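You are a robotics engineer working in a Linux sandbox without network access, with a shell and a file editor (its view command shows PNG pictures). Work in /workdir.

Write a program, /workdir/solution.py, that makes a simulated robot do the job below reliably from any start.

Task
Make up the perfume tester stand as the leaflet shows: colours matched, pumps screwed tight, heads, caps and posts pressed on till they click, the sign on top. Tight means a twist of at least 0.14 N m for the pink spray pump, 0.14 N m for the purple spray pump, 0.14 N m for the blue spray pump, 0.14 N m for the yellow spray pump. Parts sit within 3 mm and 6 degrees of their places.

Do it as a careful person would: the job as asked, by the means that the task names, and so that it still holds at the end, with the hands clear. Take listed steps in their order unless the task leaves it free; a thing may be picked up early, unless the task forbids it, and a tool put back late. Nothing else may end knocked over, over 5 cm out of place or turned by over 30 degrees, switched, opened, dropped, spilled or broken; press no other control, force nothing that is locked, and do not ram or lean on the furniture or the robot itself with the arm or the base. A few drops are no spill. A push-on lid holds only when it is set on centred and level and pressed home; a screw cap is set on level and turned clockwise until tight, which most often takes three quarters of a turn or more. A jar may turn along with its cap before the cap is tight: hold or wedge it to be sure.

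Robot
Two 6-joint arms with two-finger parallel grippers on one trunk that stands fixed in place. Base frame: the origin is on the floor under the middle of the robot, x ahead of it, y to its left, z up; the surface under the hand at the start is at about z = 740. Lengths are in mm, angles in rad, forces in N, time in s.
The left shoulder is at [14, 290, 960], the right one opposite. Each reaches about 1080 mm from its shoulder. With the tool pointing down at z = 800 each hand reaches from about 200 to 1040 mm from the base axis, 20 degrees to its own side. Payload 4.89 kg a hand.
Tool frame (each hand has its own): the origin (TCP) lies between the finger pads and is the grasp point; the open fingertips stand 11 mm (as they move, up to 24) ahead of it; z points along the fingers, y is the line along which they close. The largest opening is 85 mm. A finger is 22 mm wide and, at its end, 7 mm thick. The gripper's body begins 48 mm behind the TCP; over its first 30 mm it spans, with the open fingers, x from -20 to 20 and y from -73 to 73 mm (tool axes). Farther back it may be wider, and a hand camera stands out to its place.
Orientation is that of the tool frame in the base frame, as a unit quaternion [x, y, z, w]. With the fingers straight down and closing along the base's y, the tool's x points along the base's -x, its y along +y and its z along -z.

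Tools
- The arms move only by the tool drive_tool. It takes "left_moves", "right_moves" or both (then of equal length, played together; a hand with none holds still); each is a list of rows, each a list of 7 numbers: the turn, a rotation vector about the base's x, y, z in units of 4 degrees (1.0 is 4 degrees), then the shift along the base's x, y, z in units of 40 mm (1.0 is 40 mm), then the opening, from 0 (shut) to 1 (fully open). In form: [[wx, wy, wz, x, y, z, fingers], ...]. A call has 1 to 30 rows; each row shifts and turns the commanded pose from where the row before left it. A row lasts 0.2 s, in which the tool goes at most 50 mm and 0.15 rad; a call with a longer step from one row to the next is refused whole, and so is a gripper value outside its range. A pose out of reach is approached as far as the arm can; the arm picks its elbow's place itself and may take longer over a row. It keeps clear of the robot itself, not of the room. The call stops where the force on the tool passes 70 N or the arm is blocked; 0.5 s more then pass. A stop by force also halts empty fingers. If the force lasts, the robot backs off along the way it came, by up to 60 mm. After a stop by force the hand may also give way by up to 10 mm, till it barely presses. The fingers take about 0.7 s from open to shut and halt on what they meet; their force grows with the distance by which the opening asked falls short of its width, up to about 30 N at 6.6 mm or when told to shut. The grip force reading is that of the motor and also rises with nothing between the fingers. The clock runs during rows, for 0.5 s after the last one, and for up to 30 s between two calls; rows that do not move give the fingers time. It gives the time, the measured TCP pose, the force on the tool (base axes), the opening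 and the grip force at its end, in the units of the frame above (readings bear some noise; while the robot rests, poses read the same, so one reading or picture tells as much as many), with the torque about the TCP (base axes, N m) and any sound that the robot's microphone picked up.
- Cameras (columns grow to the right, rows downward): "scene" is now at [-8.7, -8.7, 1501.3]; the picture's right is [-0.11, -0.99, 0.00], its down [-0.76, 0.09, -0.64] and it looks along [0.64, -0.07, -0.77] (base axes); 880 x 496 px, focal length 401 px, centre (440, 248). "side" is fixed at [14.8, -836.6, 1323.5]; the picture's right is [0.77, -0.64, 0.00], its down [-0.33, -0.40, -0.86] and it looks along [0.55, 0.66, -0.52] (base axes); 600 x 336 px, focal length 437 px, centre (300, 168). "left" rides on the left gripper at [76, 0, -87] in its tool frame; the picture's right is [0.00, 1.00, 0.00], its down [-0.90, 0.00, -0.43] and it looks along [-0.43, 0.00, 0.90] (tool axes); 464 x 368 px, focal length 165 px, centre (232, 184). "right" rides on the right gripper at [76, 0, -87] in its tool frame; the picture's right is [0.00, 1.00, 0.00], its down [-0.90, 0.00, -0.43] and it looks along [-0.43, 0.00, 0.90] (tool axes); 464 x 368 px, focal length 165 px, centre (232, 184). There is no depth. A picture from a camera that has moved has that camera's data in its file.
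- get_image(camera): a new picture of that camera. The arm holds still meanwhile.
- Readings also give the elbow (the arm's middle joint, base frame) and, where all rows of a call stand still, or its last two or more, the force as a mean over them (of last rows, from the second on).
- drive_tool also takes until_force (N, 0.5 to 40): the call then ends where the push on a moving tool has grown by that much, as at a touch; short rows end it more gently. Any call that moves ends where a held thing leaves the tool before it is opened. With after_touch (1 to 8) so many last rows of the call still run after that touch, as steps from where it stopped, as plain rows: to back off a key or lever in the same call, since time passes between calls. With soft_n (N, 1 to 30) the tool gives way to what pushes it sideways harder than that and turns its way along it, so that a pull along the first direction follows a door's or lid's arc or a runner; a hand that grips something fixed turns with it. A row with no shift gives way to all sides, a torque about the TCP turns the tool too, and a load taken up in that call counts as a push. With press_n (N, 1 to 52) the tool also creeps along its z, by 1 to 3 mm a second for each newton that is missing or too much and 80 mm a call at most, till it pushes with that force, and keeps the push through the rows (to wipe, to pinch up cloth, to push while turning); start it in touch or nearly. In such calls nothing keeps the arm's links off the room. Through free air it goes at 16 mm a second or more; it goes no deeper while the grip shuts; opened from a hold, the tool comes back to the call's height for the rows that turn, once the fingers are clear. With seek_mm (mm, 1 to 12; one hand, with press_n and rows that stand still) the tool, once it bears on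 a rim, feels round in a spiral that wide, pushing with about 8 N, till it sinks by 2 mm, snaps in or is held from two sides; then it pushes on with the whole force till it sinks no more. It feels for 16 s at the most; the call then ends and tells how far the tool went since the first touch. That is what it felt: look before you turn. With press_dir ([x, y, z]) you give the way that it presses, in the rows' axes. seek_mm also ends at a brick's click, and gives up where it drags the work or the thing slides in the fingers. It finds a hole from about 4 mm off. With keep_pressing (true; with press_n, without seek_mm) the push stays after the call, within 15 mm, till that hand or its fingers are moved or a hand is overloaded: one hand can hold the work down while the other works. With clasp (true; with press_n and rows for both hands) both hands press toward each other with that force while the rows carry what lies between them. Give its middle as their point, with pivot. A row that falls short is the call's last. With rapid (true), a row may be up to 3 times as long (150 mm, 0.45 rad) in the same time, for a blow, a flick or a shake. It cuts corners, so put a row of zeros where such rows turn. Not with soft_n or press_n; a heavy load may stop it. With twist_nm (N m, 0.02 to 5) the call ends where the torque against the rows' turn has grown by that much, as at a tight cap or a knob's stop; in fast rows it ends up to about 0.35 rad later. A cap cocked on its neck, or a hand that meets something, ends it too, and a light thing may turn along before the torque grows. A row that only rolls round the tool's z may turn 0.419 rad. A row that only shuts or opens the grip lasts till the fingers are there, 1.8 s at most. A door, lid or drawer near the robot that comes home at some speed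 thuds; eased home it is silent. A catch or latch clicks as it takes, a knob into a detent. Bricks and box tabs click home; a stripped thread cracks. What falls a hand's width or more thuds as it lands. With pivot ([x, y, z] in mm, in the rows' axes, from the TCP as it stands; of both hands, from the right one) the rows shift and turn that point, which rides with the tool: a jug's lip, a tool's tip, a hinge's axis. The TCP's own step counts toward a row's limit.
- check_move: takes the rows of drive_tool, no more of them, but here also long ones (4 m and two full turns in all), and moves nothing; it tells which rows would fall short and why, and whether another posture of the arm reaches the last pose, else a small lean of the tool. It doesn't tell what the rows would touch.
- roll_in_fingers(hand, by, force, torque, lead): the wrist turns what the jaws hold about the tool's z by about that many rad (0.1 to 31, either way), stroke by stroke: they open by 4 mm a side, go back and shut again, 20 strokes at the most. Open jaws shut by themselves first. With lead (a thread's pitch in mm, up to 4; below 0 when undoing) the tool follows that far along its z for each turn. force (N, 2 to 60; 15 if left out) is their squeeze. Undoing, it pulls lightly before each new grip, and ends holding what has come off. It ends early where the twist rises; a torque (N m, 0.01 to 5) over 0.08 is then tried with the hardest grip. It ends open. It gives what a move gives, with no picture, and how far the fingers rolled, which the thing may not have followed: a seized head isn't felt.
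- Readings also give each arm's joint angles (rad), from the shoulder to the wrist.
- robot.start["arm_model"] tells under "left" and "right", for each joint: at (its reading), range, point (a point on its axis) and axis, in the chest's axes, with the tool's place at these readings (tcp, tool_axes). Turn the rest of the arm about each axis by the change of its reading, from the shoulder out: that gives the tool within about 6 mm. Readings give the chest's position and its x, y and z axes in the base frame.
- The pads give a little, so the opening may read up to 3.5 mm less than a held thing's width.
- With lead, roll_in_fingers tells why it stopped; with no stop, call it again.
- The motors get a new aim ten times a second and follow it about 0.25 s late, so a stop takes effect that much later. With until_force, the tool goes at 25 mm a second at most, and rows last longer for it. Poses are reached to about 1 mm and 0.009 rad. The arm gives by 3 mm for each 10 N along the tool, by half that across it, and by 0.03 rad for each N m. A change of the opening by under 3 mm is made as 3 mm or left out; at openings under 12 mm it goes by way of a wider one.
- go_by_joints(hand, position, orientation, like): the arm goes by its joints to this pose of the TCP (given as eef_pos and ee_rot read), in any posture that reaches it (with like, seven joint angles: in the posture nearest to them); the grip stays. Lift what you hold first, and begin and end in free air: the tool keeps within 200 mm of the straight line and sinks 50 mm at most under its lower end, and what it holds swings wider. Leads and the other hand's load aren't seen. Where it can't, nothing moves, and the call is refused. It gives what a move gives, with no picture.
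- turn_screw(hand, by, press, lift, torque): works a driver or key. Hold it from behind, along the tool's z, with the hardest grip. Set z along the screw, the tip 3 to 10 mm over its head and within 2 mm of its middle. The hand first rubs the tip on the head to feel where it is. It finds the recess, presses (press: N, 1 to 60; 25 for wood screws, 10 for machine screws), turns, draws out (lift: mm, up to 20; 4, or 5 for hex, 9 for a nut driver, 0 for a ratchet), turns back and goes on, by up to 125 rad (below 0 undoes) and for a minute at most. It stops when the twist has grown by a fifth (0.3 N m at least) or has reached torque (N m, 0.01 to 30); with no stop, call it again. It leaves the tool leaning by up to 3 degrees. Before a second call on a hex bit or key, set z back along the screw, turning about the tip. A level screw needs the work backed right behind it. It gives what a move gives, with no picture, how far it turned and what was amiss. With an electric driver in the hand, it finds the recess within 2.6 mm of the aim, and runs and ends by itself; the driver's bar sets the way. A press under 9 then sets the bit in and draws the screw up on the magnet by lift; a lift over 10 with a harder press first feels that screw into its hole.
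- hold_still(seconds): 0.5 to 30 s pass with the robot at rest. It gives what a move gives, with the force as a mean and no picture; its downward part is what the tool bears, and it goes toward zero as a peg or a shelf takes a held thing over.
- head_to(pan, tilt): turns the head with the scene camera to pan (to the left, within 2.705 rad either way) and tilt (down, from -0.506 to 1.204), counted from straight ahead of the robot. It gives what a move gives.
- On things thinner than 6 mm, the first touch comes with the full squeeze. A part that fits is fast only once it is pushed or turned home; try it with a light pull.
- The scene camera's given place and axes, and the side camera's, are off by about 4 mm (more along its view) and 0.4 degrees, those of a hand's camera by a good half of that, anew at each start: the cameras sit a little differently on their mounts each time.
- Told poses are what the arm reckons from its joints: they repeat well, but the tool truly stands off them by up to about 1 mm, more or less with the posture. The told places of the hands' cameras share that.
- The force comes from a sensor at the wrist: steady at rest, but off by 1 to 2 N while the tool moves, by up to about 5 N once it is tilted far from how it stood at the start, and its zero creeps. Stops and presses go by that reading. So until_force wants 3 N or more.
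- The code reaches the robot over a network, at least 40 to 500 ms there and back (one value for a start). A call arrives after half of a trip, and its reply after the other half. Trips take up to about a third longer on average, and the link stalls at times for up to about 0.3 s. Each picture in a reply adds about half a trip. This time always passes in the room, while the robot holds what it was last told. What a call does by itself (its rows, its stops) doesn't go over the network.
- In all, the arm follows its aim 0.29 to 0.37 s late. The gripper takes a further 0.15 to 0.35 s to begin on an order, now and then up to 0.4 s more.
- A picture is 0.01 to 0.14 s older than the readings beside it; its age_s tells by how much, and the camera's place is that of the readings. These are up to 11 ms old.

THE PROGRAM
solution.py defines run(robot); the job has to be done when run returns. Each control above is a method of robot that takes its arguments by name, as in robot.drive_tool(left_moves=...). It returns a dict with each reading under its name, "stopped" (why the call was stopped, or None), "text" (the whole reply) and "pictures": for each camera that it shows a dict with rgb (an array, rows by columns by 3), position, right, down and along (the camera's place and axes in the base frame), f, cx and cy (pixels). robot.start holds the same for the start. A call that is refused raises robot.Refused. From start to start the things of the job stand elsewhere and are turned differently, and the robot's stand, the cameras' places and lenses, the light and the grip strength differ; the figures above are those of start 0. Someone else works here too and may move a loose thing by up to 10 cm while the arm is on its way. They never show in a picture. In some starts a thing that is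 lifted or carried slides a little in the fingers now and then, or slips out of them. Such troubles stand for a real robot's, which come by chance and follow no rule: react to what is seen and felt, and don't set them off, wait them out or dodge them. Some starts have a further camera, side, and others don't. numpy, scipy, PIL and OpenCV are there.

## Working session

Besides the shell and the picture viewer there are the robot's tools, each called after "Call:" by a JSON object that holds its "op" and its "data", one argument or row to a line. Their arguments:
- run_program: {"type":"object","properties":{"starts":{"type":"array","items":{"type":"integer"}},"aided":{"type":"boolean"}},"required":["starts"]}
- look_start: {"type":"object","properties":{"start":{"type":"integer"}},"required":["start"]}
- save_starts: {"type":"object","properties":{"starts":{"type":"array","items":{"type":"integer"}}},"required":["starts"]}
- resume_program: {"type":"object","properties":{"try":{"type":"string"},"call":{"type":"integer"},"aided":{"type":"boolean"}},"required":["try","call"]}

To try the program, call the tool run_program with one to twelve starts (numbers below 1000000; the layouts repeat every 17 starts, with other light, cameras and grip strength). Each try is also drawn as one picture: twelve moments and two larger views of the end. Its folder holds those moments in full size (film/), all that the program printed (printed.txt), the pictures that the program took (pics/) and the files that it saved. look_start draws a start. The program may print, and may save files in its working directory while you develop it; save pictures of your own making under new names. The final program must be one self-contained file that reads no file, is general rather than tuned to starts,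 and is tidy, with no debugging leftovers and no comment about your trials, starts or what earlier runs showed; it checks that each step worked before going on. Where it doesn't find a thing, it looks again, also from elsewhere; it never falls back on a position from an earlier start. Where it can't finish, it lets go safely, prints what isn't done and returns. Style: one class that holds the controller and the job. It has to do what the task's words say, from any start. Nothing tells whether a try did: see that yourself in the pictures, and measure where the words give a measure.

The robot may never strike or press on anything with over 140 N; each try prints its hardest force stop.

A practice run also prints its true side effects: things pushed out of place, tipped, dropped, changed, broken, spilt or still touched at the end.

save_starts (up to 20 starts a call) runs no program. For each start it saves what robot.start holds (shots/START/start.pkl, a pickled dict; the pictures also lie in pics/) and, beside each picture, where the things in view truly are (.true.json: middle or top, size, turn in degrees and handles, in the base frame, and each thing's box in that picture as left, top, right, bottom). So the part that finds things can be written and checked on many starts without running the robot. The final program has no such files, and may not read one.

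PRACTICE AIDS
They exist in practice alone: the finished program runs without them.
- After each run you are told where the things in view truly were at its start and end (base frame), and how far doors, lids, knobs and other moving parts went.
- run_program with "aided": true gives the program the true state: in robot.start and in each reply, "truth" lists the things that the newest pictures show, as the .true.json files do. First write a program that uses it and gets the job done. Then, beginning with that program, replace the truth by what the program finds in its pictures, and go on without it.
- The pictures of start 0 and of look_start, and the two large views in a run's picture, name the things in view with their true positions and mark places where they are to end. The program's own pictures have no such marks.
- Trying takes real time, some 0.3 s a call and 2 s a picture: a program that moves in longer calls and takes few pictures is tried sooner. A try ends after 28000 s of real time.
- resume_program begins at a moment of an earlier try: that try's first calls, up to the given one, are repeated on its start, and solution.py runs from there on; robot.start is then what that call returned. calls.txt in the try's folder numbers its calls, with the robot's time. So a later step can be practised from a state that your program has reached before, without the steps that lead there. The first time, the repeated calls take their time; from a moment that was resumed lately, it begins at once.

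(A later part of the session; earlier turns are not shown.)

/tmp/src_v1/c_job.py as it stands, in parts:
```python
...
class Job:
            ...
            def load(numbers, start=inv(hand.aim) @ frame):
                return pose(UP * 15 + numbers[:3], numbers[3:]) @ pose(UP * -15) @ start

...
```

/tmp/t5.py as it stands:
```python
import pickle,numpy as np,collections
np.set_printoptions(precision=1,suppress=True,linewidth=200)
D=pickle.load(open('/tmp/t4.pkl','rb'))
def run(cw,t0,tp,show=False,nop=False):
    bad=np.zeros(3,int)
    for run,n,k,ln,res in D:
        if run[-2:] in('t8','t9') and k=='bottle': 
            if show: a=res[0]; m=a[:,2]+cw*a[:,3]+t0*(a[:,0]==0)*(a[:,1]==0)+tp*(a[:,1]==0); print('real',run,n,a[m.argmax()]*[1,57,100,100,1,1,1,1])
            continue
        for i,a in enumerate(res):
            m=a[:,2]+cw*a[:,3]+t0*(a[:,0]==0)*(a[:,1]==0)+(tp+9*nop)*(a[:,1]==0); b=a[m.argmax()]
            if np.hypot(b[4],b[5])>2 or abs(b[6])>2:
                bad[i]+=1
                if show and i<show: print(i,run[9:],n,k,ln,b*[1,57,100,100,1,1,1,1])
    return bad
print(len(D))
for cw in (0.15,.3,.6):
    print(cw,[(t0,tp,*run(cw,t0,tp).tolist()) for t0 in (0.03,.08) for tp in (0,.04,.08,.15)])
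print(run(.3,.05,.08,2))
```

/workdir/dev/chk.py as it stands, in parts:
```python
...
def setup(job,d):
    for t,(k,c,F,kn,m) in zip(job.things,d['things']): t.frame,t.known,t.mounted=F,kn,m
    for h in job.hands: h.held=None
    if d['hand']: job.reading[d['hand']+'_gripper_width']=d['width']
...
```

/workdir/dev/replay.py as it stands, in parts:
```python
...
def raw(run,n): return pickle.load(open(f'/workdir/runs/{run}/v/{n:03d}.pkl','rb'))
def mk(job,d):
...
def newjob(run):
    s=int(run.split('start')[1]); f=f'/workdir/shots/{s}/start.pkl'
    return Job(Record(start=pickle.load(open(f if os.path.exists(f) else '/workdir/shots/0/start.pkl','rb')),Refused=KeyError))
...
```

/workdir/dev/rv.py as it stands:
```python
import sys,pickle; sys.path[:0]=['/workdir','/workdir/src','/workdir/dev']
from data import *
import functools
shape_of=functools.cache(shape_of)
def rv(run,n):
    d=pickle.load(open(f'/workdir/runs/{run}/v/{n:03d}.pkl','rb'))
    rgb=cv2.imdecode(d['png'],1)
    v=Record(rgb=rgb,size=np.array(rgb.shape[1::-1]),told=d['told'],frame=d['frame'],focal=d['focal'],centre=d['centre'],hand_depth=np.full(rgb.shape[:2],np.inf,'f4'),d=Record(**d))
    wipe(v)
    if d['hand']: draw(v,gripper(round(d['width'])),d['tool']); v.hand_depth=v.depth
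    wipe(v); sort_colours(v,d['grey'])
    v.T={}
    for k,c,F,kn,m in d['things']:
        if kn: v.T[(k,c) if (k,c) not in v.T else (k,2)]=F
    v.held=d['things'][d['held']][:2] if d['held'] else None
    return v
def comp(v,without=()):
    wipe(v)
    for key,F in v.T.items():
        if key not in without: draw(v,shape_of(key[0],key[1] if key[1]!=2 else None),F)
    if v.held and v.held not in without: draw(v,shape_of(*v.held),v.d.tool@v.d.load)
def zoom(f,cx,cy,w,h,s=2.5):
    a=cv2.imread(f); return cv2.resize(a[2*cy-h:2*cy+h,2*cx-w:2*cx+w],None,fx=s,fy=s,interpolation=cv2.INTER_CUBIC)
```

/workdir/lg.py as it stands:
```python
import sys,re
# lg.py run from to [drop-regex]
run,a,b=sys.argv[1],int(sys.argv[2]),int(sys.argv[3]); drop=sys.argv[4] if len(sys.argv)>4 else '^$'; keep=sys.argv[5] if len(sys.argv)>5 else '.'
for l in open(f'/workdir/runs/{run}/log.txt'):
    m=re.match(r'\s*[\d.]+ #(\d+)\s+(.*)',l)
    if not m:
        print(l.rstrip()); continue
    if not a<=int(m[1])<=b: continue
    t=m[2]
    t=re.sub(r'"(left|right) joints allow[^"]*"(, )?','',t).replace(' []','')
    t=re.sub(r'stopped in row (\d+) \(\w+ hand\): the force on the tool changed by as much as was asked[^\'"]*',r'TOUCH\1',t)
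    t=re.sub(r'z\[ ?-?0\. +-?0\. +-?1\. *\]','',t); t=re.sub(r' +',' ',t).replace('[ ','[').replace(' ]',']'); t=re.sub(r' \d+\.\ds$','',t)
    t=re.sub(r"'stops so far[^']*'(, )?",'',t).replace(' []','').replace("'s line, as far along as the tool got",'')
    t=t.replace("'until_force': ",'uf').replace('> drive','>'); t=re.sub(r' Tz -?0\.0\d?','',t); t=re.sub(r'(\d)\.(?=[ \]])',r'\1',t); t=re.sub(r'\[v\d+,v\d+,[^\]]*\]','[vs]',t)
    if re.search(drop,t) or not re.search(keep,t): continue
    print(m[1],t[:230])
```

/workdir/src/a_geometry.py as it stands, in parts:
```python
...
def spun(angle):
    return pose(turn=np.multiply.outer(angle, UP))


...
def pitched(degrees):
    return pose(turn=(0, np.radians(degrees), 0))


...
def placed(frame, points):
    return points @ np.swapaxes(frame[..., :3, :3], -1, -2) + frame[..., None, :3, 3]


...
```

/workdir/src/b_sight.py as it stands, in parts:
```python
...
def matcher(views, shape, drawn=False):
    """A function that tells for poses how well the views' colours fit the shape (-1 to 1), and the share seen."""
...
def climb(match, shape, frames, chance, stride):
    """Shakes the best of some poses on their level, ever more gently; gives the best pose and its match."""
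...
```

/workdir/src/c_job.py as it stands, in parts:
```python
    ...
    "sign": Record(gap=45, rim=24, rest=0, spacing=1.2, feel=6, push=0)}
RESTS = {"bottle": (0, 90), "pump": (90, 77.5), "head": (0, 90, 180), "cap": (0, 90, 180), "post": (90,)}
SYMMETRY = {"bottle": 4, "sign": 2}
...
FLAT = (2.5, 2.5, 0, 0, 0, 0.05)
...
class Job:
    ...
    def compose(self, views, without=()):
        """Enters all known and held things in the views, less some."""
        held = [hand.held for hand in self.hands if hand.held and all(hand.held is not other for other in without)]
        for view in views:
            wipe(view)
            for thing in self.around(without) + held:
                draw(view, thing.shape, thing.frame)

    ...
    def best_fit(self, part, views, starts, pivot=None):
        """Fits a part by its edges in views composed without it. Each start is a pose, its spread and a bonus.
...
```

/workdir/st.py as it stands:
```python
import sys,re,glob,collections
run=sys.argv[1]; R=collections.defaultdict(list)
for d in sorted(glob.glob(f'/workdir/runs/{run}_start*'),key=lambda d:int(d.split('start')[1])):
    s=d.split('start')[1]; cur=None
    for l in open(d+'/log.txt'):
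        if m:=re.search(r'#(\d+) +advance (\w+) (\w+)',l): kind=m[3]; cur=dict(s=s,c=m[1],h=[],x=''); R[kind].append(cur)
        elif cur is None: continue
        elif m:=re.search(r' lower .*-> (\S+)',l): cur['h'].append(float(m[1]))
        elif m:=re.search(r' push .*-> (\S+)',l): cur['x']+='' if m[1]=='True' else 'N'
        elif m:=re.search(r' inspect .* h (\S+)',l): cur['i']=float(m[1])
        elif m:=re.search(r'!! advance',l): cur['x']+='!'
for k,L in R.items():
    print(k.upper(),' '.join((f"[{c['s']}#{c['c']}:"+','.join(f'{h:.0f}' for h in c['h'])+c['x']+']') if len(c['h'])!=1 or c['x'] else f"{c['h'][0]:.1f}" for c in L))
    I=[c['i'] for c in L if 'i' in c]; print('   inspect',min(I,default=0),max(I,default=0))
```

```bash
cd /workdir; cat dev/chk.py; cat dev/t6.py; cat dev/t5.py
```

```text
import sys; sys.path[:0]=['/workdir/dev']
from held import *
def setup(job,d):
    for t,(k,c,F,kn,m) in zip(job.things,d['things']): t.frame,t.known,t.mounted=F,kn,m
    for h in job.hands: h.held=None
    if d['hand']: job.reading[d['hand']+'_gripper_width']=d['width']
def go(run):
    job=newjob(run); out=[]; job.pockets=pickle.load(open(f"/workdir/dev/state{run.split('start')[1]}.pkl",'rb'))['pockets']
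    def view(n):
        d=raw(run,n); setup(job,d); h=next(h for h in job.hands if h.name==d['hand'])
        h.sag=(d['frame']-d['told'])[2,3]*0; h.twist=inv(d['told'])@d['frame']
        return mk(job,d),d,h
    log=open(f'/workdir/runs/{run}/log.txt').read()
    for g in grasps(run):
        v,d,h=view(g[0]); part=job.things[d['held']]; h.held=part; h.load=pose((0,PAD_OFFSET,0))@d['load']; part.frame=h.origin=d['tool']@h.load
        fits=[]; bf=job.best_fit
        job.best_fit=lambda *a:(fits.append((bf(*a),a[2][0][0])) or fits[-1][0])
        job.measure_load(h,v,False)
        for n in g[1:3]:
            v,d,h=view(n); h.held=part; part.frame=d['tool']@h.load
            try: job.measure_load(h,v)
            except RuntimeError: pass
        job.best_fit=bf
        out.append(('held',part.kind,run[9:],g[0],[round(f.support,2) for f,_ in fits],[round(norm((f.frame-F)[:3,3]),1) for f,F in fits]))
    for m in re.finditer(r'look (\d+)\n(?:(?!.*look ).*\n){0,5}?.* (inspect|sight_seat) (\w+) (\w+)',log):
        v,d,h=view(int(m[1])); part=job.thing(m[4],m[3]) if m[3]!='the' else None
        if part is None:
            if d['held']: continue
            part=min(job.all_of(m[4]),key=lambda t:norm((t.frame-d['tool'])[:2,3]))
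        if d['held']: h.held=job.things[d['held']]
        job.compose([v],[job.stand]); ss=job.measure(job.stand,[v],(1.5,1.5,0,0,0,.005))
        kinds={"pump": ["bottle"], "head": ["pump"], "cap": ["pump", "head"]}.get(part.kind, []); below=[job.thing(k,part.colour) for k in kinds]; seat=job.seat_of(part)
        job.compose([v],below); ch,bs=fit_body([v],below,(.6,.6,0,0,0,0),pose(seat[:3,3]))
        if d['held']: out.append(('seat',part.kind,run[9:],int(m[1]),round(ss,2),round(bs,2))); continue
        fits=[]; bf=job.best_fit; job.best_fit=lambda *a:(fits.append(bf(*a)) or fits[-1]); job.fit_on_seat(part,[v],ch@seat); job.best_fit=bf; f=fits[0]
        out.append(('insp',part.kind,run[9:],int(m[1]),round(ss,2),round(bs,2),round(f.support,2),round(f.merit,2),round((f.frame-seat)[2,3],1)))
    return out
if __name__=='__main__':
    import multiprocessing as mp
    with mp.Pool(2) as p: R=sum(p.map(go,RUNS[1:]),[])
    pickle.dump(R,open('/tmp/chk.pkl','wb'))
    for k in SEATING:
        H=[r for r in R if r[:2]==('held',k)]; print(k,'held n',len(H),'sup pct',np.percentile(sum([r[4] for r in H],[]),[0,5,25,50]))
        for r in H:
            if min(r[4])<.5 or max(r[5])>1.5: print('    ',r[2:])
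        S=[r for r in R if r[:2]==('seat',k)]
        if S: print('  seat stand',np.percentile([r[4] for r in S],[0,5,50]),'below',np.percentile([r[5] for r in S],[0,5,10,50]),[r[2:] for r in S if 0<r[5]<.35][:8])
        I=[r for r in R if r[:2]==('insp',k)]; print('  insp n',len(I),'stand',np.percentile([r[4] for r in I],[0,5,50]),'below',np.percentile([r[5] for r in I],[0,5,50]),'sup',np.percentile([r[6] for r in I],[0,5,25,50]),'h',np.percentile([r[8] for r in I],[0,5,25,50,75,95,100]))
        for r in I:
            if min(r[6:8])<.52: print('    ',r[2:])
import sys; sys.path[:0]=['/workdir/dev']
from chk import *
import collections
RR=RUNS[1:]+[f'014_start{s}' for s in (2,8,9,15)]
C=collections.Counter(); seq=[]
for run in RR:
    for g in grasps(run):
        d=raw(run,g[0]); kind,col=d['things'][d['held']][:2]
        if kind!='pump': continue
        T=[[ (t['tilt'],t['centre'][2]) for t in raw(run,n)['truth'] if t['name']==col+' spray pump'] for n in (g[0]-1,g[0])]
        L=inv(d['load']); ln=round(np.degrees(np.arctan2(-L[0,2],-L[2,2]))/15)*15
        if all(T): C[(T[0][0],T[1][0][0])]+=1; seq.append((run,g[0],T[0][0][0],T[1][0][0],ln))
for k in sorted(C): print(k,C[k])
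pickle.dump(seq,open('/tmp/pumps.pkl','wb'))
import sys; sys.path[:0]=['/workdir/dev']
from chk import *
ims=[]
for a in sys.argv[1:]:
    s,n0,k=a.split(','); run=f'010_start{s}'; job=newjob(run); n0=int(n0)
    def view(n):
        d=raw(run,n); setup(job,d); h=next(h for h in job.hands if h.name==d['hand']); h.twist=inv(d['told'])@d['frame']
        return mk(job,d),d,h
    v,d,h=view(n0); part=job.things[d['held']]; h.held=part; h.load=pose((0,PAD_OFFSET,0))@d['load']; part.frame=h.origin=d['tool']@h.load
    job.measure_load(h,v,False)
    v,d,h=view(n0+int(k)); h.held=part; F0=part.frame=d['tool']@h.load
    rec=[]; bf=job.best_fit; job.best_fit=lambda *a:(rec.append(a) or bf(*a)); job.measure_load(h,v); job.best_fit=bf
    p,V,starts,pivot=rec[0]
    print(a,' '.join(f"{(f.frame-F0)[2,3]:.1f}:{f.support:.2f}/{f.colour:.2f}" for f in [bf(p,V,[st],pivot) for st in starts[:6]]))
    c=pixel_of(v,placed(inv(v.frame)@F0,np.array([[0,0,0.]])))[0]
    ims+=[overlay(v,[],4,500,c),overlay(v,[(part.shape,F0)],4,500,c),overlay(v,[(part.shape,part.frame)],4,500,c)]
mont(ims,'/workdir/view/a.png',3)
```

```bash
cd /workdir; export OMP_NUM_THREADS=1; python - <<'E'
import pickle
L=pickle.load(open('/tmp/pumps.pkl','rb'))
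for l in L: print(l)
E
```

```text
('010_start1', 47, 90, 90, -45)
('010_start1', 54, 90, 90, -45)
('010_start1', 61, 90, 90, -45)
('010_start1', 68, 0, 0, 0)
('010_start3', 55, 90, 90, -45)
('010_start3', 62, 90, 90, -45)
('010_start3', 69, 90, 90, -45)
('010_start3', 76, 90, 90, 90)
('010_start3', 80, 85, 86, -45)
('010_start4', 48, 90, 90, -45)
('010_start4', 55, 90, 90, 90)
('010_start4', 59, 90, 90, 90)
('010_start4', 63, 90, 90, -45)
('010_start4', 70, 90, 90, 90)
('010_start4', 74, 85, 86, -45)
('010_start6', 46, 90, 90, -45)
('010_start6', 53, 90, 90, -45)
('010_start6', 60, 90, 90, 90)
('010_start6', 64, 85, 87, -45)
('010_start6', 71, 90, 90, 90)
('010_start6', 75, 85, 86, -45)
('010_start7', 50, 90, 90, -45)
('010_start7', 57, 90, 90, 90)
('010_start7', 64, 90, 90, 90)
('010_start7', 68, 85, 86, 90)
('010_start7', 72, 85, 86, 90)
('010_start7', 79, 90, 90, 90)
('010_start7', 83, 90, 90, -45)
('010_start9', 49, 90, 90, -45)
('010_start9', 57, 90, 90, -45)
('010_start9', 64, 90, 90, -45)
('010_start9', 71, 85, 86, -45)
('010_start9', 77, 85, 86, -45)
('010_start9', 99, 90, 90, -45)
('010_start10', 50, 90, 90, -45)
('010_start10', 57, 90, 90, 90)
('010_start10', 61, 85, 86, -45)
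('010_start10', 67, 85, 86, -45)
('010_start10', 73, 85, 86, -45)
('010_start10', 79, 90, 90, 90)
('010_start10', 83, 90, 90, -45)
('010_start10', 90, 90, 90, 90)
('010_start10', 94, 90, 90, 90)
('010_start11', 47, 90, 90, -45)
('010_start11', 78, 90, 90, 90)
('010_start11', 82, 85, 86, -45)
('010_start11', 89, 90, 90, 90)
('010_start11', 93, 85, 86, 90)
('010_start11', 97, 85, 86, -45)
('010_start12', 49, 90, 90, -45)
('010_start12', 56, 90, 90, -45)
('010_start12', 63, 90, 90, 90)
('010_start12', 70, 90, 90, 90)
('010_start12', 74, 85, 86, -45)
('010_start12', 80, 85, 87, -45)
('014_start2', 47, 90, 90, -90)
('014_start2', 51, 85, 89, -45)
('014_start2', 59, 85, 88, -45)
('014_start2', 70, 90, 91, -60)
('014_start2', 78, 90, 90, -45)
('014_start2', 86, 90, 90, -75)
('014_start2', 90, 90, 90, -45)
('014_start2', 101, 90, 90, -75)
('014_start2', 108, 90, 90, -90)
('014_start2', 112, 85, 86, -45)
('014_start2', 120, 85, 86, -45)
('014_start2', 128, 85, 86, -60)
('014_start2', 136, 85, 87, -45)
('014_start2', 154, 90, 90, -90)
('014_start2', 158, 85, 86, -45)
('014_start2', 166, 85, 87, -60)
('014_start8', 47, 90, 90, -45)
('014_start8', 54, 90, 90, -60)
('014_start8', 61, 90, 90, -60)
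('014_start8', 68, 90, 90, -90)
('014_start8', 72, 85, 87, -45)
('014_start8', 80, 85, 86, -45)
('014_start9', 49, 90, 90, -45)
('014_start9', 56, 90, 90, -60)
('014_start9', 63, 90, 90, -45)
('014_start9', 70, 90, 90, -75)
('014_start9', 74, 85, 86, -45)
('014_start9', 82, 85, 86, -60)
('014_start9', 90, 85, 87, -45)
('014_start9', 98, 85, 86, -60)
('014_start15', 50, 90, 90, -45)
('014_start15', 57, 90, 90, -60)
('014_start15', 64, 90, 90, 90)
('014_start15', 68, 85, 87, -45)
('014_start15', 76, 85, 86, -45)
('014_start15', 84, 85, 87, -45)
('014_start15', 92, 85, 87, -45)
('014_start15', 100, 90, 90, -75)
```

```bash
cd /workdir; export OMP_NUM_THREADS=1 OPENBLAS_NUM_THREADS=1; cat dev/held.py | head -60; cat > dev/t7.py <<'E'
import sys; sys.path[:0]=['/workdir/dev']
from chk import *
L=pickle.load(open('/tmp/pumps.pkl','rb'))
def one(a):
    run,n,t0,t1,ln=a
    if t0==0: return None
    job=newjob(run); d0=raw(run,n); idx=d0['held']; out=[]
    for m in (n-2,n-1,n):
        d=raw(run,m); setup(job,d); h=next(h for h in job.hands if h.name==d['hand']); h.twist=inv(d['told'])@d['frame']
        v=mk(job,d); part=job.things[idx]
        F=d0['tool']@d0['load']
        tr=[t for t in d['truth'] if t['name']==part.colour+' spray pump']
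        job.compose([v],[part]); ax=F[:3,2]; yaw=np.arctan2(ax[1],ax[0]); c=placed(F,np.array([[0,0,9.]]))[0]
        row=[]
        for ang,z in ((90,754.55),(85,753)):
            G=spun(yaw)@pitched(ang); G[:3,3]=c-9*G[:3,2]; G[2,3]=z
            co=climb(matcher([v],part.shape),part.shape,G[None],job.chance,3.5)[0]
            f=job.best_fit(part,[v],[(G,FLAT,0),(co,FLAT,0)])
            e=(placed(f.frame,part.shape.middle)[0]-tr[0]['centre'])@spun(yaw)[:3,:3] if tr else np.full(3,np.nan)
            row.append((f.support,f.colour,e[0],e[2]))
        out.append(row)
    return a,np.array(out)
if __name__=='__main__':
    import multiprocessing as mp
    with mp.Pool(2) as p: R=[r for r in p.map(one,L) if r]
    pickle.dump(R,open('/tmp/t7.pkl','wb'))
    for a,o in sorted(R,key=lambda r:(r[0][2],r[0][4])):
        print(a[0][1:3]+a[0][9:],a[1:],' | '.join(f"{r[0,0]:.2f} {r[1,0]:.2f} c{r[1,1]-r[0,1]:+.2f} e{r[0,2]:+.1f} {r[1,2]:+.1f}" for r in o[:2]))
E
time python dev/t7.py
```

```text
import sys; sys.path[:0]=['/workdir/dev']
from replay import *
from rv import rv,comp,shape_of
MID=dict(bottle=42.5,pump=-10,head=8,cap=16,post=59.55,sign=25)
NAME={v:k for k,v in KIND.items()}; NAME['post']='brass post'
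def true_centre(d,kind,col,near):
    c=[np.array(t['centre']) for t in d['truth'] or [] if t['name'].endswith(NAME[kind]) and (not col or t['name'].startswith(col))]
    return min(c,key=lambda p:norm(p-near)) if c else None
def grasps(run):
    """lists of view numbers, one for each hold"""
    out=[]; last=None
    for f in sorted(glob.glob(f'/workdir/runs/{run}/v/*.pkl')):
        n=int(f[-7:-4]); d=raw(run,n); key=(d['hand'],d['held']) if d['held'] else None
        if key and key!=last: out.append([])
        if key: out[-1].append(n)
        last=key
    return out
if __name__=='__main__':
    R={}
    for run in RUNS[1:]:
        for g in grasps(run):
            d0=raw(run,g[0]); kind,col=d0['things'][d0['held']][:2]; L=d0['load']
            ln=round(np.degrees(np.arctan2(-inv(L)[0,2],-inv(L)[2,2]))/15)*15
            if len(g)<3: continue
            d=raw(run,g[2]); c=placed(d['tool']@L,np.array([[0,0,MID[kind]]]))[0]; c2=placed(d['tool']@d['load'],np.array([[0,0,MID[kind]]]))[0]
            t=true_centre(d,kind,col,c)
            if t is None or norm(t-c)>40: continue
            Rm=(d['tool']@L)[:3,:3]
            R.setdefault((kind,ln),[]).append(np.r_[(c-t)@Rm,(c2-t)@Rm,np.degrees(step_between(L,d['load'])[1][1])])
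    for k in sorted(R):
        a=np.array(R[k]); print(k,len(a),'geo med',np.median(a,0)[:3],'mad',1.5*np.median(abs(a-np.median(a,0)),0)[:3],'fit med',np.median(a,0)[3:],'mad',1.5*np.median(abs(a-np.median(a,0)),0)[3:])
142 (128, 85, 86, -60) 0.89 0.94 c+0.01 e-1.1 -0.2 | 0.72 0.90 c+0.00 e-0.1 -0.0
142 (166, 85, 87, -60) 0.77 0.83 c-0.00 e-1.2 -0.3 | 0.75 0.90 c+0.01 e-0.8 -0.3
149 (82, 85, 86, -60) 0.86 0.91 c+0.00 e-1.9 -1.1 | 0.76 0.92 c+0.00 e-1.3 -0.8
149 (98, 85, 86, -60) 0.86 0.93 c-0.00 e-1.6 -0.8 | 0.82 0.94 c+0.00 e-0.3 -0.6
103 (80, 85, 86, -45) 0.85 0.82 c+0.07 e+0.4 +0.7 | 0.78 0.81 c+0.08 e-0.2 +0.4
104 (74, 85, 86, -45) 0.84 0.77 c-0.05 e+1.7 +2.1 | 0.79 0.86 c+0.07 e+1.6 +2.2
106 (64, 85, 87, -45) 0.82 0.77 c-0.03 e-0.5 -0.0 | 0.74 0.79 c+0.04 e-0.8 -0.3
106 (75, 85, 86, -45) 0.72 0.75 c-0.04 e+0.3 +0.7 | 0.78 0.83 c+0.09 e+0.2 +0.7
109 (71, 85, 86, -45) 0.72 0.71 c+0.02 e-0.3 +0.1 | 0.71 0.72 c+0.05 e-0.2 +0.3
109 (77, 85, 86, -45) 0.74 0.70 c+0.03 e-0.8 -0.4 | 0.77 0.80 c+0.08 e-0.5 -0.0
1010 (61, 85, 86, -45) 0.71 0.69 c-0.01 e-2.1 -1.7 | 0.72 0.76 c+0.05 e-2.0 -1.5
1010 (67, 85, 86, -45) 0.68 0.63 c+0.08 e-2.0 -1.6 | 0.74 0.70 c+0.08 e-1.7 -1.4
1010 (73, 85, 86, -45) 0.70 0.65 c+0.03 e-1.6 -1.2 | 0.65 0.68 c+0.05 e-1.7 -1.2
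1011 (82, 85, 86, -45) 0.68 0.67 c+0.01 e+0.5 +0.8 | 0.69 0.75 c+0.06 e+0.3 +0.8
1011 (97, 85, 86, -45) 0.65 0.66 c+0.03 e-1.6 -1.9 | 0.71 0.71 c+0.04 e-1.6 -1.1
1012 (74, 85, 86, -45) 0.80 0.77 c+0.05 e+0.0 +0.5 | 0.77 0.83 c+0.08 e-0.1 +0.4
1012 (80, 85, 87, -45) 0.82 0.77 c+0.03 e-1.4 -0.8 | 0.82 0.82 c+0.07 e-1.0 -0.5
142 (51, 85, 89, -45) 0.73 0.72 c+0.02 e-2.1 -1.3 | 0.76 0.75 c+0.06 e-2.4 -1.7
142 (59, 85, 88, -45) 0.71 0.71 c+0.03 e-2.5 -1.7 | 0.81 0.77 c+0.06 e-2.6 -1.8
142 (112, 85, 86, -45) 0.79 0.80 c+0.04 e-1.4 -1.1 | 0.84 0.84 c+0.05 e-1.7 -1.0
142 (120, 85, 86, -45) 0.80 0.82 c-0.01 e-1.5 -1.1 | 0.84 0.83 c+0.06 e-1.7 -0.9
142 (136, 85, 87, -45) 0.81 0.79 c+0.03 e-0.7 -0.5 | 0.83 0.82 c+0.00 e-1.4 -0.6
142 (158, 85, 86, -45) 0.77 0.72 c+0.00 e-1.2 -0.5 | 0.83 0.81 c+0.04 e-1.1 -0.5
148 (72, 85, 87, -45) 0.79 0.76 c-0.00 e-1.0 -0.4 | 0.76 0.80 c+0.00 e-1.0 -0.2
148 (80, 85, 86, -45) 0.81 0.77 c+0.02 e-0.2 +0.2 | 0.80 0.75 c-0.00 e-0.3 +0.5
149 (74, 85, 86, -45) 0.82 0.75 c+0.03 e-0.8 -0.4 | 0.82 0.77 c+0.05 e-1.5 -0.8
149 (90, 85, 87, -45) 0.79 0.73 c+0.03 e-0.7 -0.4 | 0.83 0.82 c+0.07 e-1.8 -1.0
1415 (68, 85, 87, -45) 0.76 0.72 c-0.00 e-1.3 -0.5 | 0.85 0.89 c+0.07 e-1.4 -0.6
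1415 (76, 85, 86, -45) 0.80 0.71 c-0.00 e-0.8 -0.6 | 0.82 0.88 c+0.06 e-1.4 -0.5
1415 (84, 85, 87, -45) 0.78 0.78 c-0.02 e-0.8 +0.0 | 0.81 0.82 c+0.02 e-0.7 -0.1
1415 (92, 85, 87, -45) 0.74 0.75 c+0.00 e-1.2 -0.4 | 0.82 0.80 c+0.06 e-1.4 -0.5
107 (68, 85, 86, 90) 0.73 0.72 c+0.01 e-0.7 -0.1 | 0.75 0.65 c+0.05 e-0.4 -0.6
107 (72, 85, 86, 90) 0.75 0.70 c-0.01 e-1.5 -1.0 | 0.73 0.62 c+0.02 e-1.7 -1.5
1011 (93, 85, 86, 90) 0.74 0.69 c+0.03 e+0.2 +0.4 | 0.71 0.67 c+0.10 e-0.2 +0.2
142 (47, 90, 90, -90) 0.90 0.81 c+0.02 e-1.6 -0.8 | 0.82 0.81 c+0.01 e-1.4 -1.3
142 (108, 90, 90, -90) 0.76 0.88 c+0.01 e-1.1 -0.9 | 0.85 0.77 c+0.03 e-1.1 -0.9
142 (154, 90, 90, -90) 0.83 0.85 c+0.00 e-1.0 -0.7 | 0.88 0.83 c+0.01 e-1.0 -0.9
148 (68, 90, 90, -90) 0.86 0.83 c+0.05 e-1.0 -0.1 | 0.88 0.81 c+0.05 e-0.7 -0.8
142 (86, 90, 90, -75) 0.87 0.83 c+0.00 e-0.1 +0.5 | 0.91 0.79 c+0.00 e-0.3 +0.0
142 (101, 90, 90, -75) 0.93 0.90 c-0.00 e-0.3 +0.4 | 0.87 0.75 c+0.02 e-0.2 +1.2
149 (70, 90, 90, -75) 0.78 0.77 c+0.01 e-2.1 -0.7 | 0.90 0.75 c-0.01 e-1.8 -1.1
1415 (100, 90, 90, -75) 0.90 0.84 c-0.00 e-0.5 +0.2 | 0.81 0.75 c+0.03 e-1.1 +0.7
142 (70, 90, 91, -60) 0.87 0.78 c-0.00 e-0.2 +0.7 | 0.94 0.82 c-0.01 e-0.1 +0.7
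148 (54, 90, 90, -60) 0.81 0.78 c-0.02 e+0.8 +1.6 | 0.93 0.81 c-0.00 e+0.9 +1.8
148 (61, 90, 90, -60) 0.81 0.75 c+0.00 e-1.8 -1.1 | 0.94 0.83 c+0.00 e-1.7 -0.9
149 (56, 90, 90, -60) 0.78 0.72 c-0.00 e-0.8 -0.0 | 0.91 0.80 c-0.01 e-0.3 +0.5
1415 (57, 90, 90, -60) 0.80 0.75 c-0.02 e-0.7 +0.1 | 0.92 0.80 c-0.01 e-0.9 -0.1
101 (47, 90, 90, -45) 0.62 0.64 c-0.01 e+0.3 +0.2 | 0.73 0.69 c-0.03 e+0.4 +1.2
101 (54, 90, 90, -45) 0.69 0.61 c-0.01 e-0.4 -0.5 | 0.76 0.73 c-0.02 e-0.2 +0.7
101 (61, 90, 90, -45) 0.66 0.69 c-0.04 e-1.4 -1.7 | 0.76 0.62 c-0.02 e-1.2 -0.9
103 (55, 90, 90, -45) 0.73 0.66 c+0.04 e-0.1 -0.1 | 0.82 0.76 c-0.01 e-0.4 +0.5
103 (62, 90, 90, -45) 0.83 0.75 c-0.00 e+1.6 +1.1 | 0.82 0.73 c-0.04 e+1.3 +2.2
103 (69, 90, 90, -45) 0.80 0.70 c-0.01 e-0.3 -0.5 | 0.78 0.64 c-0.04 e-0.2 +0.3
104 (48, 90, 90, -45) 0.76 0.62 c-0.01 e-1.1 -0.9 | 0.80 0.74 c-0.00 e-1.2 -0.5
104 (63, 90, 90, -45) 0.80 0.75 c-0.08 e+1.8 +2.6 | 0.83 0.76 c+0.00 e+1.7 +2.3
106 (46, 90, 90, -45) 0.79 0.70 c-0.03 e-0.9 -0.9 | 0.85 0.76 c-0.02 e-1.2 -0.4
106 (53, 90, 90, -45) 0.78 0.71 c-0.01 e-0.4 -0.5 | 0.83 0.76 c-0.03 e-0.8 +0.0
107 (50, 90, 90, -45) 0.64 0.61 c-0.01 e-0.5 +0.3 | 0.72 0.67 c+0.02 e-0.4 +0.2
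107 (83, 90, 90, -45) 0.65 0.64 c-0.00 e+1.1 +0.9 | 0.73 0.66 c-0.02 e+1.2 +2.1
109 (49, 90, 90, -45) 0.68 0.59 c-0.06 e-0.6 -1.1 | 0.77 0.72 c-0.02 e-0.6 +0.2
109 (57, 90, 90, -45) 0.68 0.54 c-0.06 e-0.0 -0.1 | 0.74 0.69 c-0.02 e+0.2 +0.9
109 (64, 90, 90, -45) 0.65 0.59 c-0.03 e-1.1 -1.3 | 0.71 0.64 c-0.02 e-1.4 -0.6
109 (99, 90, 90, -45) 0.60 0.58 c-0.16 e-1.2 +0.8 | 0.71 0.58 c-0.04 e-1.2 +0.1
1010 (50, 90, 90, -45) 0.72 0.58 c-0.01 e+0.7 +0.2 | 0.71 0.67 c-0.00 e+0.3 +1.1
1010 (83, 90, 90, -45) 0.72 0.66 c-0.07 e-0.5 +0.4 | 0.74 0.71 c-0.01 e-0.6 +0.1
1011 (47, 90, 90, -45) 0.73 0.70 c+0.02 e+1.5 +0.8 | 0.76 0.69 c+0.00 e+1.2 +1.4
1012 (49, 90, 90, -45) 0.80 0.73 c+0.01 e+1.0 +0.6 | 0.81 0.74 c-0.01 e+0.8 +1.6
1012 (56, 90, 90, -45) 0.84 0.75 c-0.01 e+0.6 +0.1 | 0.82 0.69 c-0.01 e+0.1 +0.5
142 (78, 90, 90, -45) 0.79 0.75 c-0.00 e-0.8 +0.2 | 0.89 0.78 c-0.01 e-0.9 -0.1
142 (90, 90, 90, -45) 0.81 0.74 c-0.00 e-0.7 +0.1 | 0.88 0.67 c-0.02 e-0.6 +0.3
148 (47, 90, 90, -45) 0.76 0.68 c-0.01 e+1.2 +0.6 | 0.78 0.74 c-0.04 e+1.3 +2.3
149 (49, 90, 90, -45) 0.66 0.62 c-0.07 e-1.4 -1.5 | 0.73 0.63 c-0.01 e-1.3 -1.2
149 (63, 90, 90, -45) 0.70 0.65 c-0.09 e+0.0 +0.9 | 0.71 0.67 c-0.00 e+0.1 +0.9
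1415 (50, 90, 90, -45) 0.73 0.64 c-0.00 e-0.5 -0.7 | 0.80 0.72 c-0.00 e-0.9 -0.2
103 (76, 90, 90, 90) 0.81 0.71 c-0.00 e-0.7 -0.8 | 0.77 0.64 c-0.02 e-0.7 -0.8
104 (55, 90, 90, 90) 0.79 0.76 c-0.06 e-0.3 +0.4 | 0.69 0.68 c-0.03 e-0.8 -0.8
104 (59, 90, 90, 90) 0.78 0.72 c-0.05 e-0.2 +0.8 | 0.79 0.65 c-0.07 e-0.2 -0.2
104 (70, 90, 90, 90) 0.77 0.72 c-0.02 e-1.2 -0.1 | 0.73 0.67 c-0.03 e-1.0 -1.3
106 (60, 90, 90, 90) 0.75 0.71 c-0.04 e+0.0 +0.8 | 0.67 0.69 c-0.03 e-0.6 -0.6
106 (71, 90, 90, 90) 0.78 0.70 c-0.00 e+0.5 +1.6 | 0.87 0.83 c-0.01 e+0.2 +0.6
107 (57, 90, 90, 90) 0.74 0.62 c-0.06 e-0.5 +0.7 | 0.71 0.63 c-0.01 e-0.5 -1.1
107 (64, 90, 90, 90) 0.77 0.64 c-0.02 e+0.1 +1.5 | 0.70 0.64 c-0.00 e-0.4 -0.8
107 (79, 90, 90, 90) 0.53 0.52 c+0.08 e-4.4 -3.8 | 0.71 0.57 c+0.01 e+0.8 +0.5
1010 (57, 90, 90, 90) 0.71 0.65 c-0.00 e-1.2 -0.2 | 0.71 0.60 c-0.01 e-0.3 -0.7
1010 (79, 90, 90, 90) 0.51 0.51 c+0.06 e-5.4 -4.5 | 0.65 0.44 c+0.04 e-0.3 -4.5
1010 (90, 90, 90, 90) 0.70 0.65 c-0.06 e-0.3 -0.0 | 0.65 0.68 c+0.00 e-0.4 -0.3
1010 (94, 90, 90, 90) 0.84 0.77 c-0.06 e-0.3 +0.5 | 0.75 0.69 c-0.01 e-0.3 -0.4
1011 (78, 90, 90, 90) 0.74 0.70 c-0.03 e+1.0 +1.8 | 0.69 0.59 c-0.03 e+0.6 +0.6
1011 (89, 90, 90, 90) 0.79 0.73 c-0.05 e-0.5 +0.5 | 0.75 0.68 c-0.02 e-0.5 -0.8
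1012 (63, 90, 90, 90) 0.76 0.68 c-0.07 e+0.2 -0.0 | 0.73 0.68 c-0.01 e-0.3 -0.2
1012 (70, 90, 90, 90) 0.74 0.68 c-0.00 e+0.0 +0.7 | 0.83 0.78 c-0.03 e-0.8 -0.6
1415 (64, 90, 90, 90) 0.84 0.77 c-0.11 e-1.0 +0.1 | 0.79 0.64 c-0.00 e-1.0 -0.1
real	0m24.072s
user	0m45.950s
sys	0m0.579s
```

```bash
cd /workdir; export OMP_NUM_THREADS=1 OPENBLAS_NUM_THREADS=1; cat > dev/t8.py <<'E'
import sys; sys.path[:0]=['/workdir/dev']
from chk import *
import collections
L=pickle.load(open('/tmp/pumps.pkl','rb')); C=collections.Counter()
for run,n,t0,t1,ln in L:
    d=raw(run,n); col=d['things'][d['held']][1]
    T=[[t for t in raw(run,m)['truth'] if t['name']==col+' spray pump'][0] for m in (n-1,n)]
    C[(t0,T[0]['centre'][2],t1,T[1]['centre'][2])]+=1
for k in sorted(C): print(k,C[k])
print(T)
E
python dev/t8.py; python st.py 010 | grep -A1 PUMP; python lg.py 014_start2 250 300 'measure|best_fit' | head -90
```

```text
(0, 793.0, 0, 793.0) 1
(85, 752.0, 86, 753.0) 23
(85, 752.0, 87, 753.0) 9
(85, 752.0, 88, 753.0) 1
(85, 752.0, 89, 754.0) 1
(90, 754.0, 90, 754.0) 10
(90, 754.0, 91, 755.0) 1
(90, 755.0, 90, 754.0) 1
(90, 755.0, 90, 755.0) 45
(90, 755.0, 90, 756.0) 1
[{'name': 'pink spray pump', 'centre': [618.0, -313.0, 755.0], 'size': [29.0, 29.0, 90.0], 'yaw': 115.0, 'tilt': 90, 'foot_top_z': [740.0, 769.0]}, {'name': 'pink spray pump', 'centre': [617.0, -313.0, 755.0], 'size': [29.0, 29.0, 90.0], 'yaw': 25.0, 'tilt': 90, 'foot_top_z': [740.0, 769.0]}]
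250 > l 13 {uf5} [679.4, 425.1, 796.4] F [0.5, -3.3, 0.6] Tz -0.1 w 37.6 0.0
251 look 77
251 sight yellow pump left -> True
252 > l 3 {uf5} [679.0, 422.5, 792.9] F [0.3, -2.5, 1.4] w 37.6 0.0
253 > l 6 {uf5} [677.5, 411.0, 774.9] F [0.8, -2.5, 1.0] Tz -0.12 w 37.6 0.0
254 > l 4 {uf5} [677.3, 408.6, 770.7] F [0.1, -2.8, 1.5] w 37.6 0.1
255 > l 2 [677.3, 408.7, 770.7] F [0.6, -3.4, 1.0] Tz -0.1 w 28.9 44.6
256 look 78
257 > l 3 [677.2, 408.8, 800.3] F [-0.1, -3.0, -0.2] w 28.9 44.8
257 insert left [635.46 -154.67 820]y-120.1
258 > l 30 [640.5, -145.0, 959.8] F [-0.6, -3.8, 0.7] Tz -0.16 w 28.3 44.7
259 > l 2 [640.9, -145.0, 939.2] F [-0.5, -3.4, 0.9] Tz -0.16 w 28.3 45.3
260 look 79
260 below yellow bottle sup 0.90
260 sight_seat yellow pump [-0.22 -0.22 0]
261 > l 2 [641.9, -145.2, 929.1] F [-1.0, -3.5, 1.5] Tz -0.12 w 28.3 44.8
262 look 80
262 below yellow bottle sup 0.89
262 sight_seat yellow pump [-0.19 -0.32 0]
263 > l 3 {uf4} [641.6, -145.3, 925.5] F [-0.3, -3.6, 1.7] Tz -0.18 w 28.3 44.6
264 > l 17 {uf4} [641.9, -145.1, 907.5] F [0.1, -3.5, 1.8] Tz -0.23 w 28.3 45.1 ["TOUCH7"]
264 lower left [636.87 -154.42 820]y-119.9 -> 58.32
264 !! insert RuntimeError("it doesn't go in")
264 !! advance RuntimeError("it doesn't go in")
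264 recover 
265 > l 3 [641.9, -145.1, 907.6] F [-0.2, -3.7, 1.3] Tz -0.19 w 28.3 44.9
265 advance yellow pump None
265 insert left [637.06 -154.1 820]y-119.9
266 > l 5 [642.3, -145.2, 939.3] F [-0.6, -3.6, 0.3] Tz -0.14 w 28.3 45.4
267 look 81
267 below yellow bottle sup 0.91
267 sight_seat yellow pump [-0.15 -0.36 0]
268 > l 2 [641.0, -145.0, 930.4] F [-0.5, -3.5, 1.4] Tz -0.16 w 28.3 44.9
269 look 82
269 below yellow bottle sup 0.89
269 sight_seat yellow pump [-0.18 -0.44 0]
270 > l 2 {uf4} [641.1, -146.1, 926.1] F [-0.7, -3.9, 1.1] Tz -0.14 w 28.3 45.0
271 > l 17 {uf4} [641.1, -145.9, 907.5] F [-0.5, -3.5, 0.8] Tz -0.16 w 28.3 45.0 ["TOUCH7"]
271 lower left [636.6 -154.71 820]y-119.9 -> 57.98
271 !! insert RuntimeError("it doesn't go in")
271 !! advance RuntimeError("it doesn't go in")
271 recover 
272 > l 3 [641.1, -145.9, 907.9] F [-0.5, -3.5, 0.9] Tz -0.15 w 28.3 44.6
272 advance yellow pump None
272 set_down left
273 > l 18 [551.2, 324.7, 831.1] F [1.5, 1.1, -1.7] Tz 0.17 w 28.3 44.5
274 look 83
275 > l 2 {uf4} [551.0, 324.7, 821.2] F [1.4, 1.0, -1.3] Tz 0.14 w 28.3 44.7
276 > l 9 {uf4} [551.2, 324.2, 780.8] F [1.4, 0.5, -1.3] Tz 0.16 w 28.3 44.8
277 > l 10 {uf4} [551.3, 324.1, 771.6] F [1.3, 0.7, -1.5] Tz 0.14 w 28.3 45.1 ["TOUCH9"]
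277 release left
278 > l 2 [551.3, 324.1, 771.6] F [1.5, 0.7, -1.7] Tz 0.16 w 36.8 0.1
279 > l 4 [549.2, 300.2, 809.4] F [1.4, 0.2, -2.5] Tz 0.15 w 36.8 0.0
279 advance blue pump plan(blue pump left RELAY cost=11.5 w=4.3 lean=-75 at=[540.66 25.94 771.98]z[0.09 0.24 -0.97]y-109.9)
279 fetch plan(blue pump left RELAY cost=11.5 w=4.3 lean=-75 at=[540.66 25.94 771.98]z[0.09 0.24 -0.97]y-109.9)
280 > l 11 [531.8, 1.5, 868.7] F [2.2, 0.4, -0.8] Tz 0.1 w 12.0 0.2
281 look 84
281 sight blue pump left -> True
282 > l 3 {uf5} [532.8, 4.6, 859.0] F [1.8, 0.2, -1.2] w 12.0 0.1
283 > l 13 {uf5} [537.9, 18.1, 801.4] F [0.6, 0.1, -1.2] w 12.0 0.2
284 look 85
284 sight blue pump left -> True
285 > l 3 {uf5} [538.0, 20.3, 796.4] F [1.8, 0.0, -0.4] w 12.0 0.1
286 > l 6 {uf5} [540.6, 24.8, 776.6] F [1.4, 0.0, -0.7] w 12.0 0.0
287 > l 4 {uf5} [540.3, 26.1, 771.9] F [1.5, 0.0, 0.0] w 12.0 0.0
288 > l 2 [540.3, 26.2, 771.9] F [1.1, -1.0, -0.3] w 4.0 40.3
289 look 86
290 > l 3 [540.2, 26.1, 802.1] F [1.4, -0.9, -1.7] w 4.0 40.8
290 set_down left
291 > l 30 [683.2, 371.5, 827.1] F [0.4, -0.5, -0.3] w 4.0 41.0
292 look 87
293 > l 1 {uf4} [683.3, 370.8, 817.5] F [1.8, -0.9, 0.2] w 4.0 40.9
294 > l 9 {uf4} [682.9, 370.7, 777.0] F [0.7, 0.0, 1.3] w 4.0 40.2
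295 > l 10 {uf4} [682.8, 370.5, 767.3] F [0.7, -1.1, 1.0] w 4.0 40.5 ["TOUCH10"]
295 release left
296 > l 2 [682.8, 370.5, 767.3] F [0.4, -0.9, 0.3] w 12.7 0.1
297 > l 5 [683.4, 372.0, 812.1] F [0.6, -0.9, -0.9] w 12.7 0.1
297 advance blue pump plan(blue pump left cost=4.9 w=29.4 lean=-45 at=[694.49 416.28 770.92]z[-0.13 -0.52 -0.84]y75.9)
297 fetch plan(blue pump left cost=4.9 w=29.4 lean=-45 at=[694.49 416.28 770.92]z[-0.13 -0.52 -0.84]y75.9)
298 > l 9 [707.6, 468.9, 854.9] F [-0.2, -2.6, 1.6] w 38.0 0.3
299 look 88
299 sight blue pump left -> True
300 > l 3 {uf5} [715.9, 462.2, 846.6] F [0.0, -2.9, 0.9] w 38.0 0.1
```

```bash
cd /workdir; sed -i 's/"pump": (90, 77.5)/"pump": (90, 86.5)/' src/c_job.py; python lg.py 014_start2 296 345 'measure|below|sight_seat' | head -90
```

```text
296 > l 2 [682.8, 370.5, 767.3] F [0.4, -0.9, 0.3] w 12.7 0.1
297 > l 5 [683.4, 372.0, 812.1] F [0.6, -0.9, -0.9] w 12.7 0.1
297 advance blue pump plan(blue pump left cost=4.9 w=29.4 lean=-45 at=[694.49 416.28 770.92]z[-0.13 -0.52 -0.84]y75.9)
297 fetch plan(blue pump left cost=4.9 w=29.4 lean=-45 at=[694.49 416.28 770.92]z[-0.13 -0.52 -0.84]y75.9)
298 > l 9 [707.6, 468.9, 854.9] F [-0.2, -2.6, 1.6] w 38.0 0.3
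299 look 88
299 best_fit blue pump [v88] sup 0.52 col 0.78 d[4.87 0.31 -0] r[-0 0 -3.29]
299 sight blue pump left -> True
300 > l 3 {uf5} [715.9, 462.2, 846.6] F [0.0, -2.9, 0.9] w 38.0 0.1
301 > l 13 {uf5} [706.7, 430.8, 797.0] F [0.5, -2.9, 1.7] Tz -0.11 w 38.0 0.1
302 look 89
302 best_fit blue pump [v89] sup 0.50 col 0.63 d[-0.08 -0.69 0] r[0 -0 -0.72]
302 sight blue pump left -> True
303 > l 3 {uf5} [705.8, 428.0, 792.4] F [-0.1, -2.5, 1.4] w 38.0 0.0
304 > l 6 {uf5} [702.9, 417.6, 774.5] F [0.6, -2.6, 0.8] Tz -0.12 w 38.0 0.1
305 > l 4 {uf5} [701.8, 415.6, 771.0] F [-0.4, -2.9, 0.0] w 38.0 0.0
306 > l 2 [701.8, 415.6, 771.0] F [-0.3, -2.8, 0.4] w 28.9 45.1
307 look 90
307 best_fit blue pump [v90] sup 0.48 col 0.64 d[0.16 -0.29 -0.03] r[-0 -0.01 0.04]
308 > l 3 [701.2, 415.1, 800.8] F [0.0, -2.4, 0.3] w 28.9 45.1
308 insert left [636.64 -84.27 820]y-14.9
309 recover 
310 > l 3 [675.6, 246.2, 959.9] F [0.8, -1.3, -0.4] w 0.0 35.6
310 lose blue pump
310 release left
311 > l 2 [675.6, 246.2, 959.9] F [0.5, -1.3, -0.6] w 10.0 0.0
312 > l 4 [676.1, 254.6, 1004.3] F [0.4, -1.4, -0.7] w 10.0 0.2
312 advance blue pump None
312 locate blue pump
313 > l 26 [728.3, 295.9, 960.8] F [-0.1, -1.0, 0.3] w 10.0 0.1
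314 look 91
315 > l 15 [601.1, 295.9, 960.3] F [1.5, -0.9, 0.3] w 10.0 0.2
316 look 92
317 > l 15 [601.8, 168.8, 960.3] F [0.4, 0.1, -0.2] w 10.0 0.0
318 look 93
319 > l 15 [728.4, 168.6, 960.8] F [0.0, -1.0, 0.1] w 10.0 0.0
320 look 94
320 best_fit blue pump [vs] sup 0.29 col -0.11 d[-0.72 0.11 7.11] r[-0 -0 -0]
320 on_seat blue pump [vs] -> False
320 search blue pump [vs] inf -> [[714.35 315.96 754.25]z[0.61 -0.76 0.22]y-51.5,0.82]
321 > l 30 [763.2, 351.7, 960.7] F [0.5, -0.6, -0.1] w 10.0 0.0
322 > l 9 [770.8, 389.3, 877.3] F [0.8, -0.8, -0.1] w 10.0 0.1
323 look 95
324 > l 15 [643.4, 388.5, 877.4] F [1.6, -1.0, -0.2] w 10.0 0.0
325 look 96
326 > l 15 [643.2, 260.8, 877.0] F [0.8, -1.7, -0.3] w 10.0 0.1
327 look 97
328 > l 16 [770.1, 260.7, 977.3] F [0.3, -1.0, -0.9] w 10.0 0.1
329 look 98
329 best_fit blue pump [vs] sup 0.81 col 0.65 d[0.51 -1 0.35] r[9.77 7.8 0.29]
329 examine blue pump -> True d[0.51 -1 0.35] r[9.77 7.8 0.29] [714.86 314.96 754.59]z[0.63 -0.78 0]y-51.2
329 advance pink pump plan(pink pump left cost=19.6 w=29.4 lean=-75 at=[554.04 -19.18 774.19]z[0.21 -0.3 -0.93]y80.8)
329 fetch plan(pink pump left cost=19.6 w=29.4 lean=-75 at=[554.04 -19.18 774.19]z[0.21 -0.3 -0.93]y80.8)
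330 > l 12 [532.6, 10.5, 867.9] F [1.7, -1.6, 1.4] w 38.0 0.0
331 look 99
331 best_fit pink pump [v99] sup 0.93 col 0.81 d[-0.49 -0.23 0] r[0 0 -0.75]
331 sight pink pump left -> True
332 > l 3 {uf5} [535.6, 7.9, 857.8] F [1.7, -2.1, 1.0] w 38.0 0.1
333 > l 13 {uf5} [547.6, -9.6, 802.4] F [1.4, -2.0, 0.9] w 38.0 0.0
334 look 100
334 best_fit pink pump [v100] sup 0.86 col 0.84 d[0.58 -0.06 0] r[0 0 -0.17]
334 sight pink pump left -> True
335 > l 3 {uf5} [549.4, -11.9, 797.6] F [0.7, -2.2, 0.3] w 38.0 0.0
336 > l 6 {uf5} [553.3, -17.9, 779.7] F [1.2, -2.2, 0.6] w 38.0 0.0
337 > l 4 {uf5} [555.0, -19.5, 774.2] F [1.4, -2.1, 1.4] w 38.0 0.1
338 > l 2 [554.9, -19.5, 774.3] F [1.3, -2.0, 2.2] w 28.9 45.1
339 look 101
339 best_fit pink pump [v101] sup 0.76 col 0.84 d[0.19 -0.4 0.05] r[0 -0.01 -0]
340 > l 3 [554.6, -19.6, 804.0] F [1.4, -2.7, 0.6] w 28.9 45.0
340 insert left [636.36 55.73 820]y-74.9
341 > l 29 [630.7, 74.9, 931.3] F [2.3, -6.4, 2.0] Tz -0.12 w 28.9 45.1
342 look 102
342 best_fit pink pump [v102] sup 0.71 col 0.57 d[-0.07 -0.15 -0.19] r[-0.01 -0.02 -0]
343 > l 2 [630.7, 75.7, 922.1] F [1.2, -5.9, 2.0] w 28.9 44.8
344 look 103
344 best_fit pink pump [v103] sup 0.82 col 0.60 d[-0.05 -0.1 0] r[-0 -0.01 -0]
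345 > l 2 {uf4} [630.8, 75.8, 918.1] F [1.8, -6.1, 1.9] w 28.9 44.6
```

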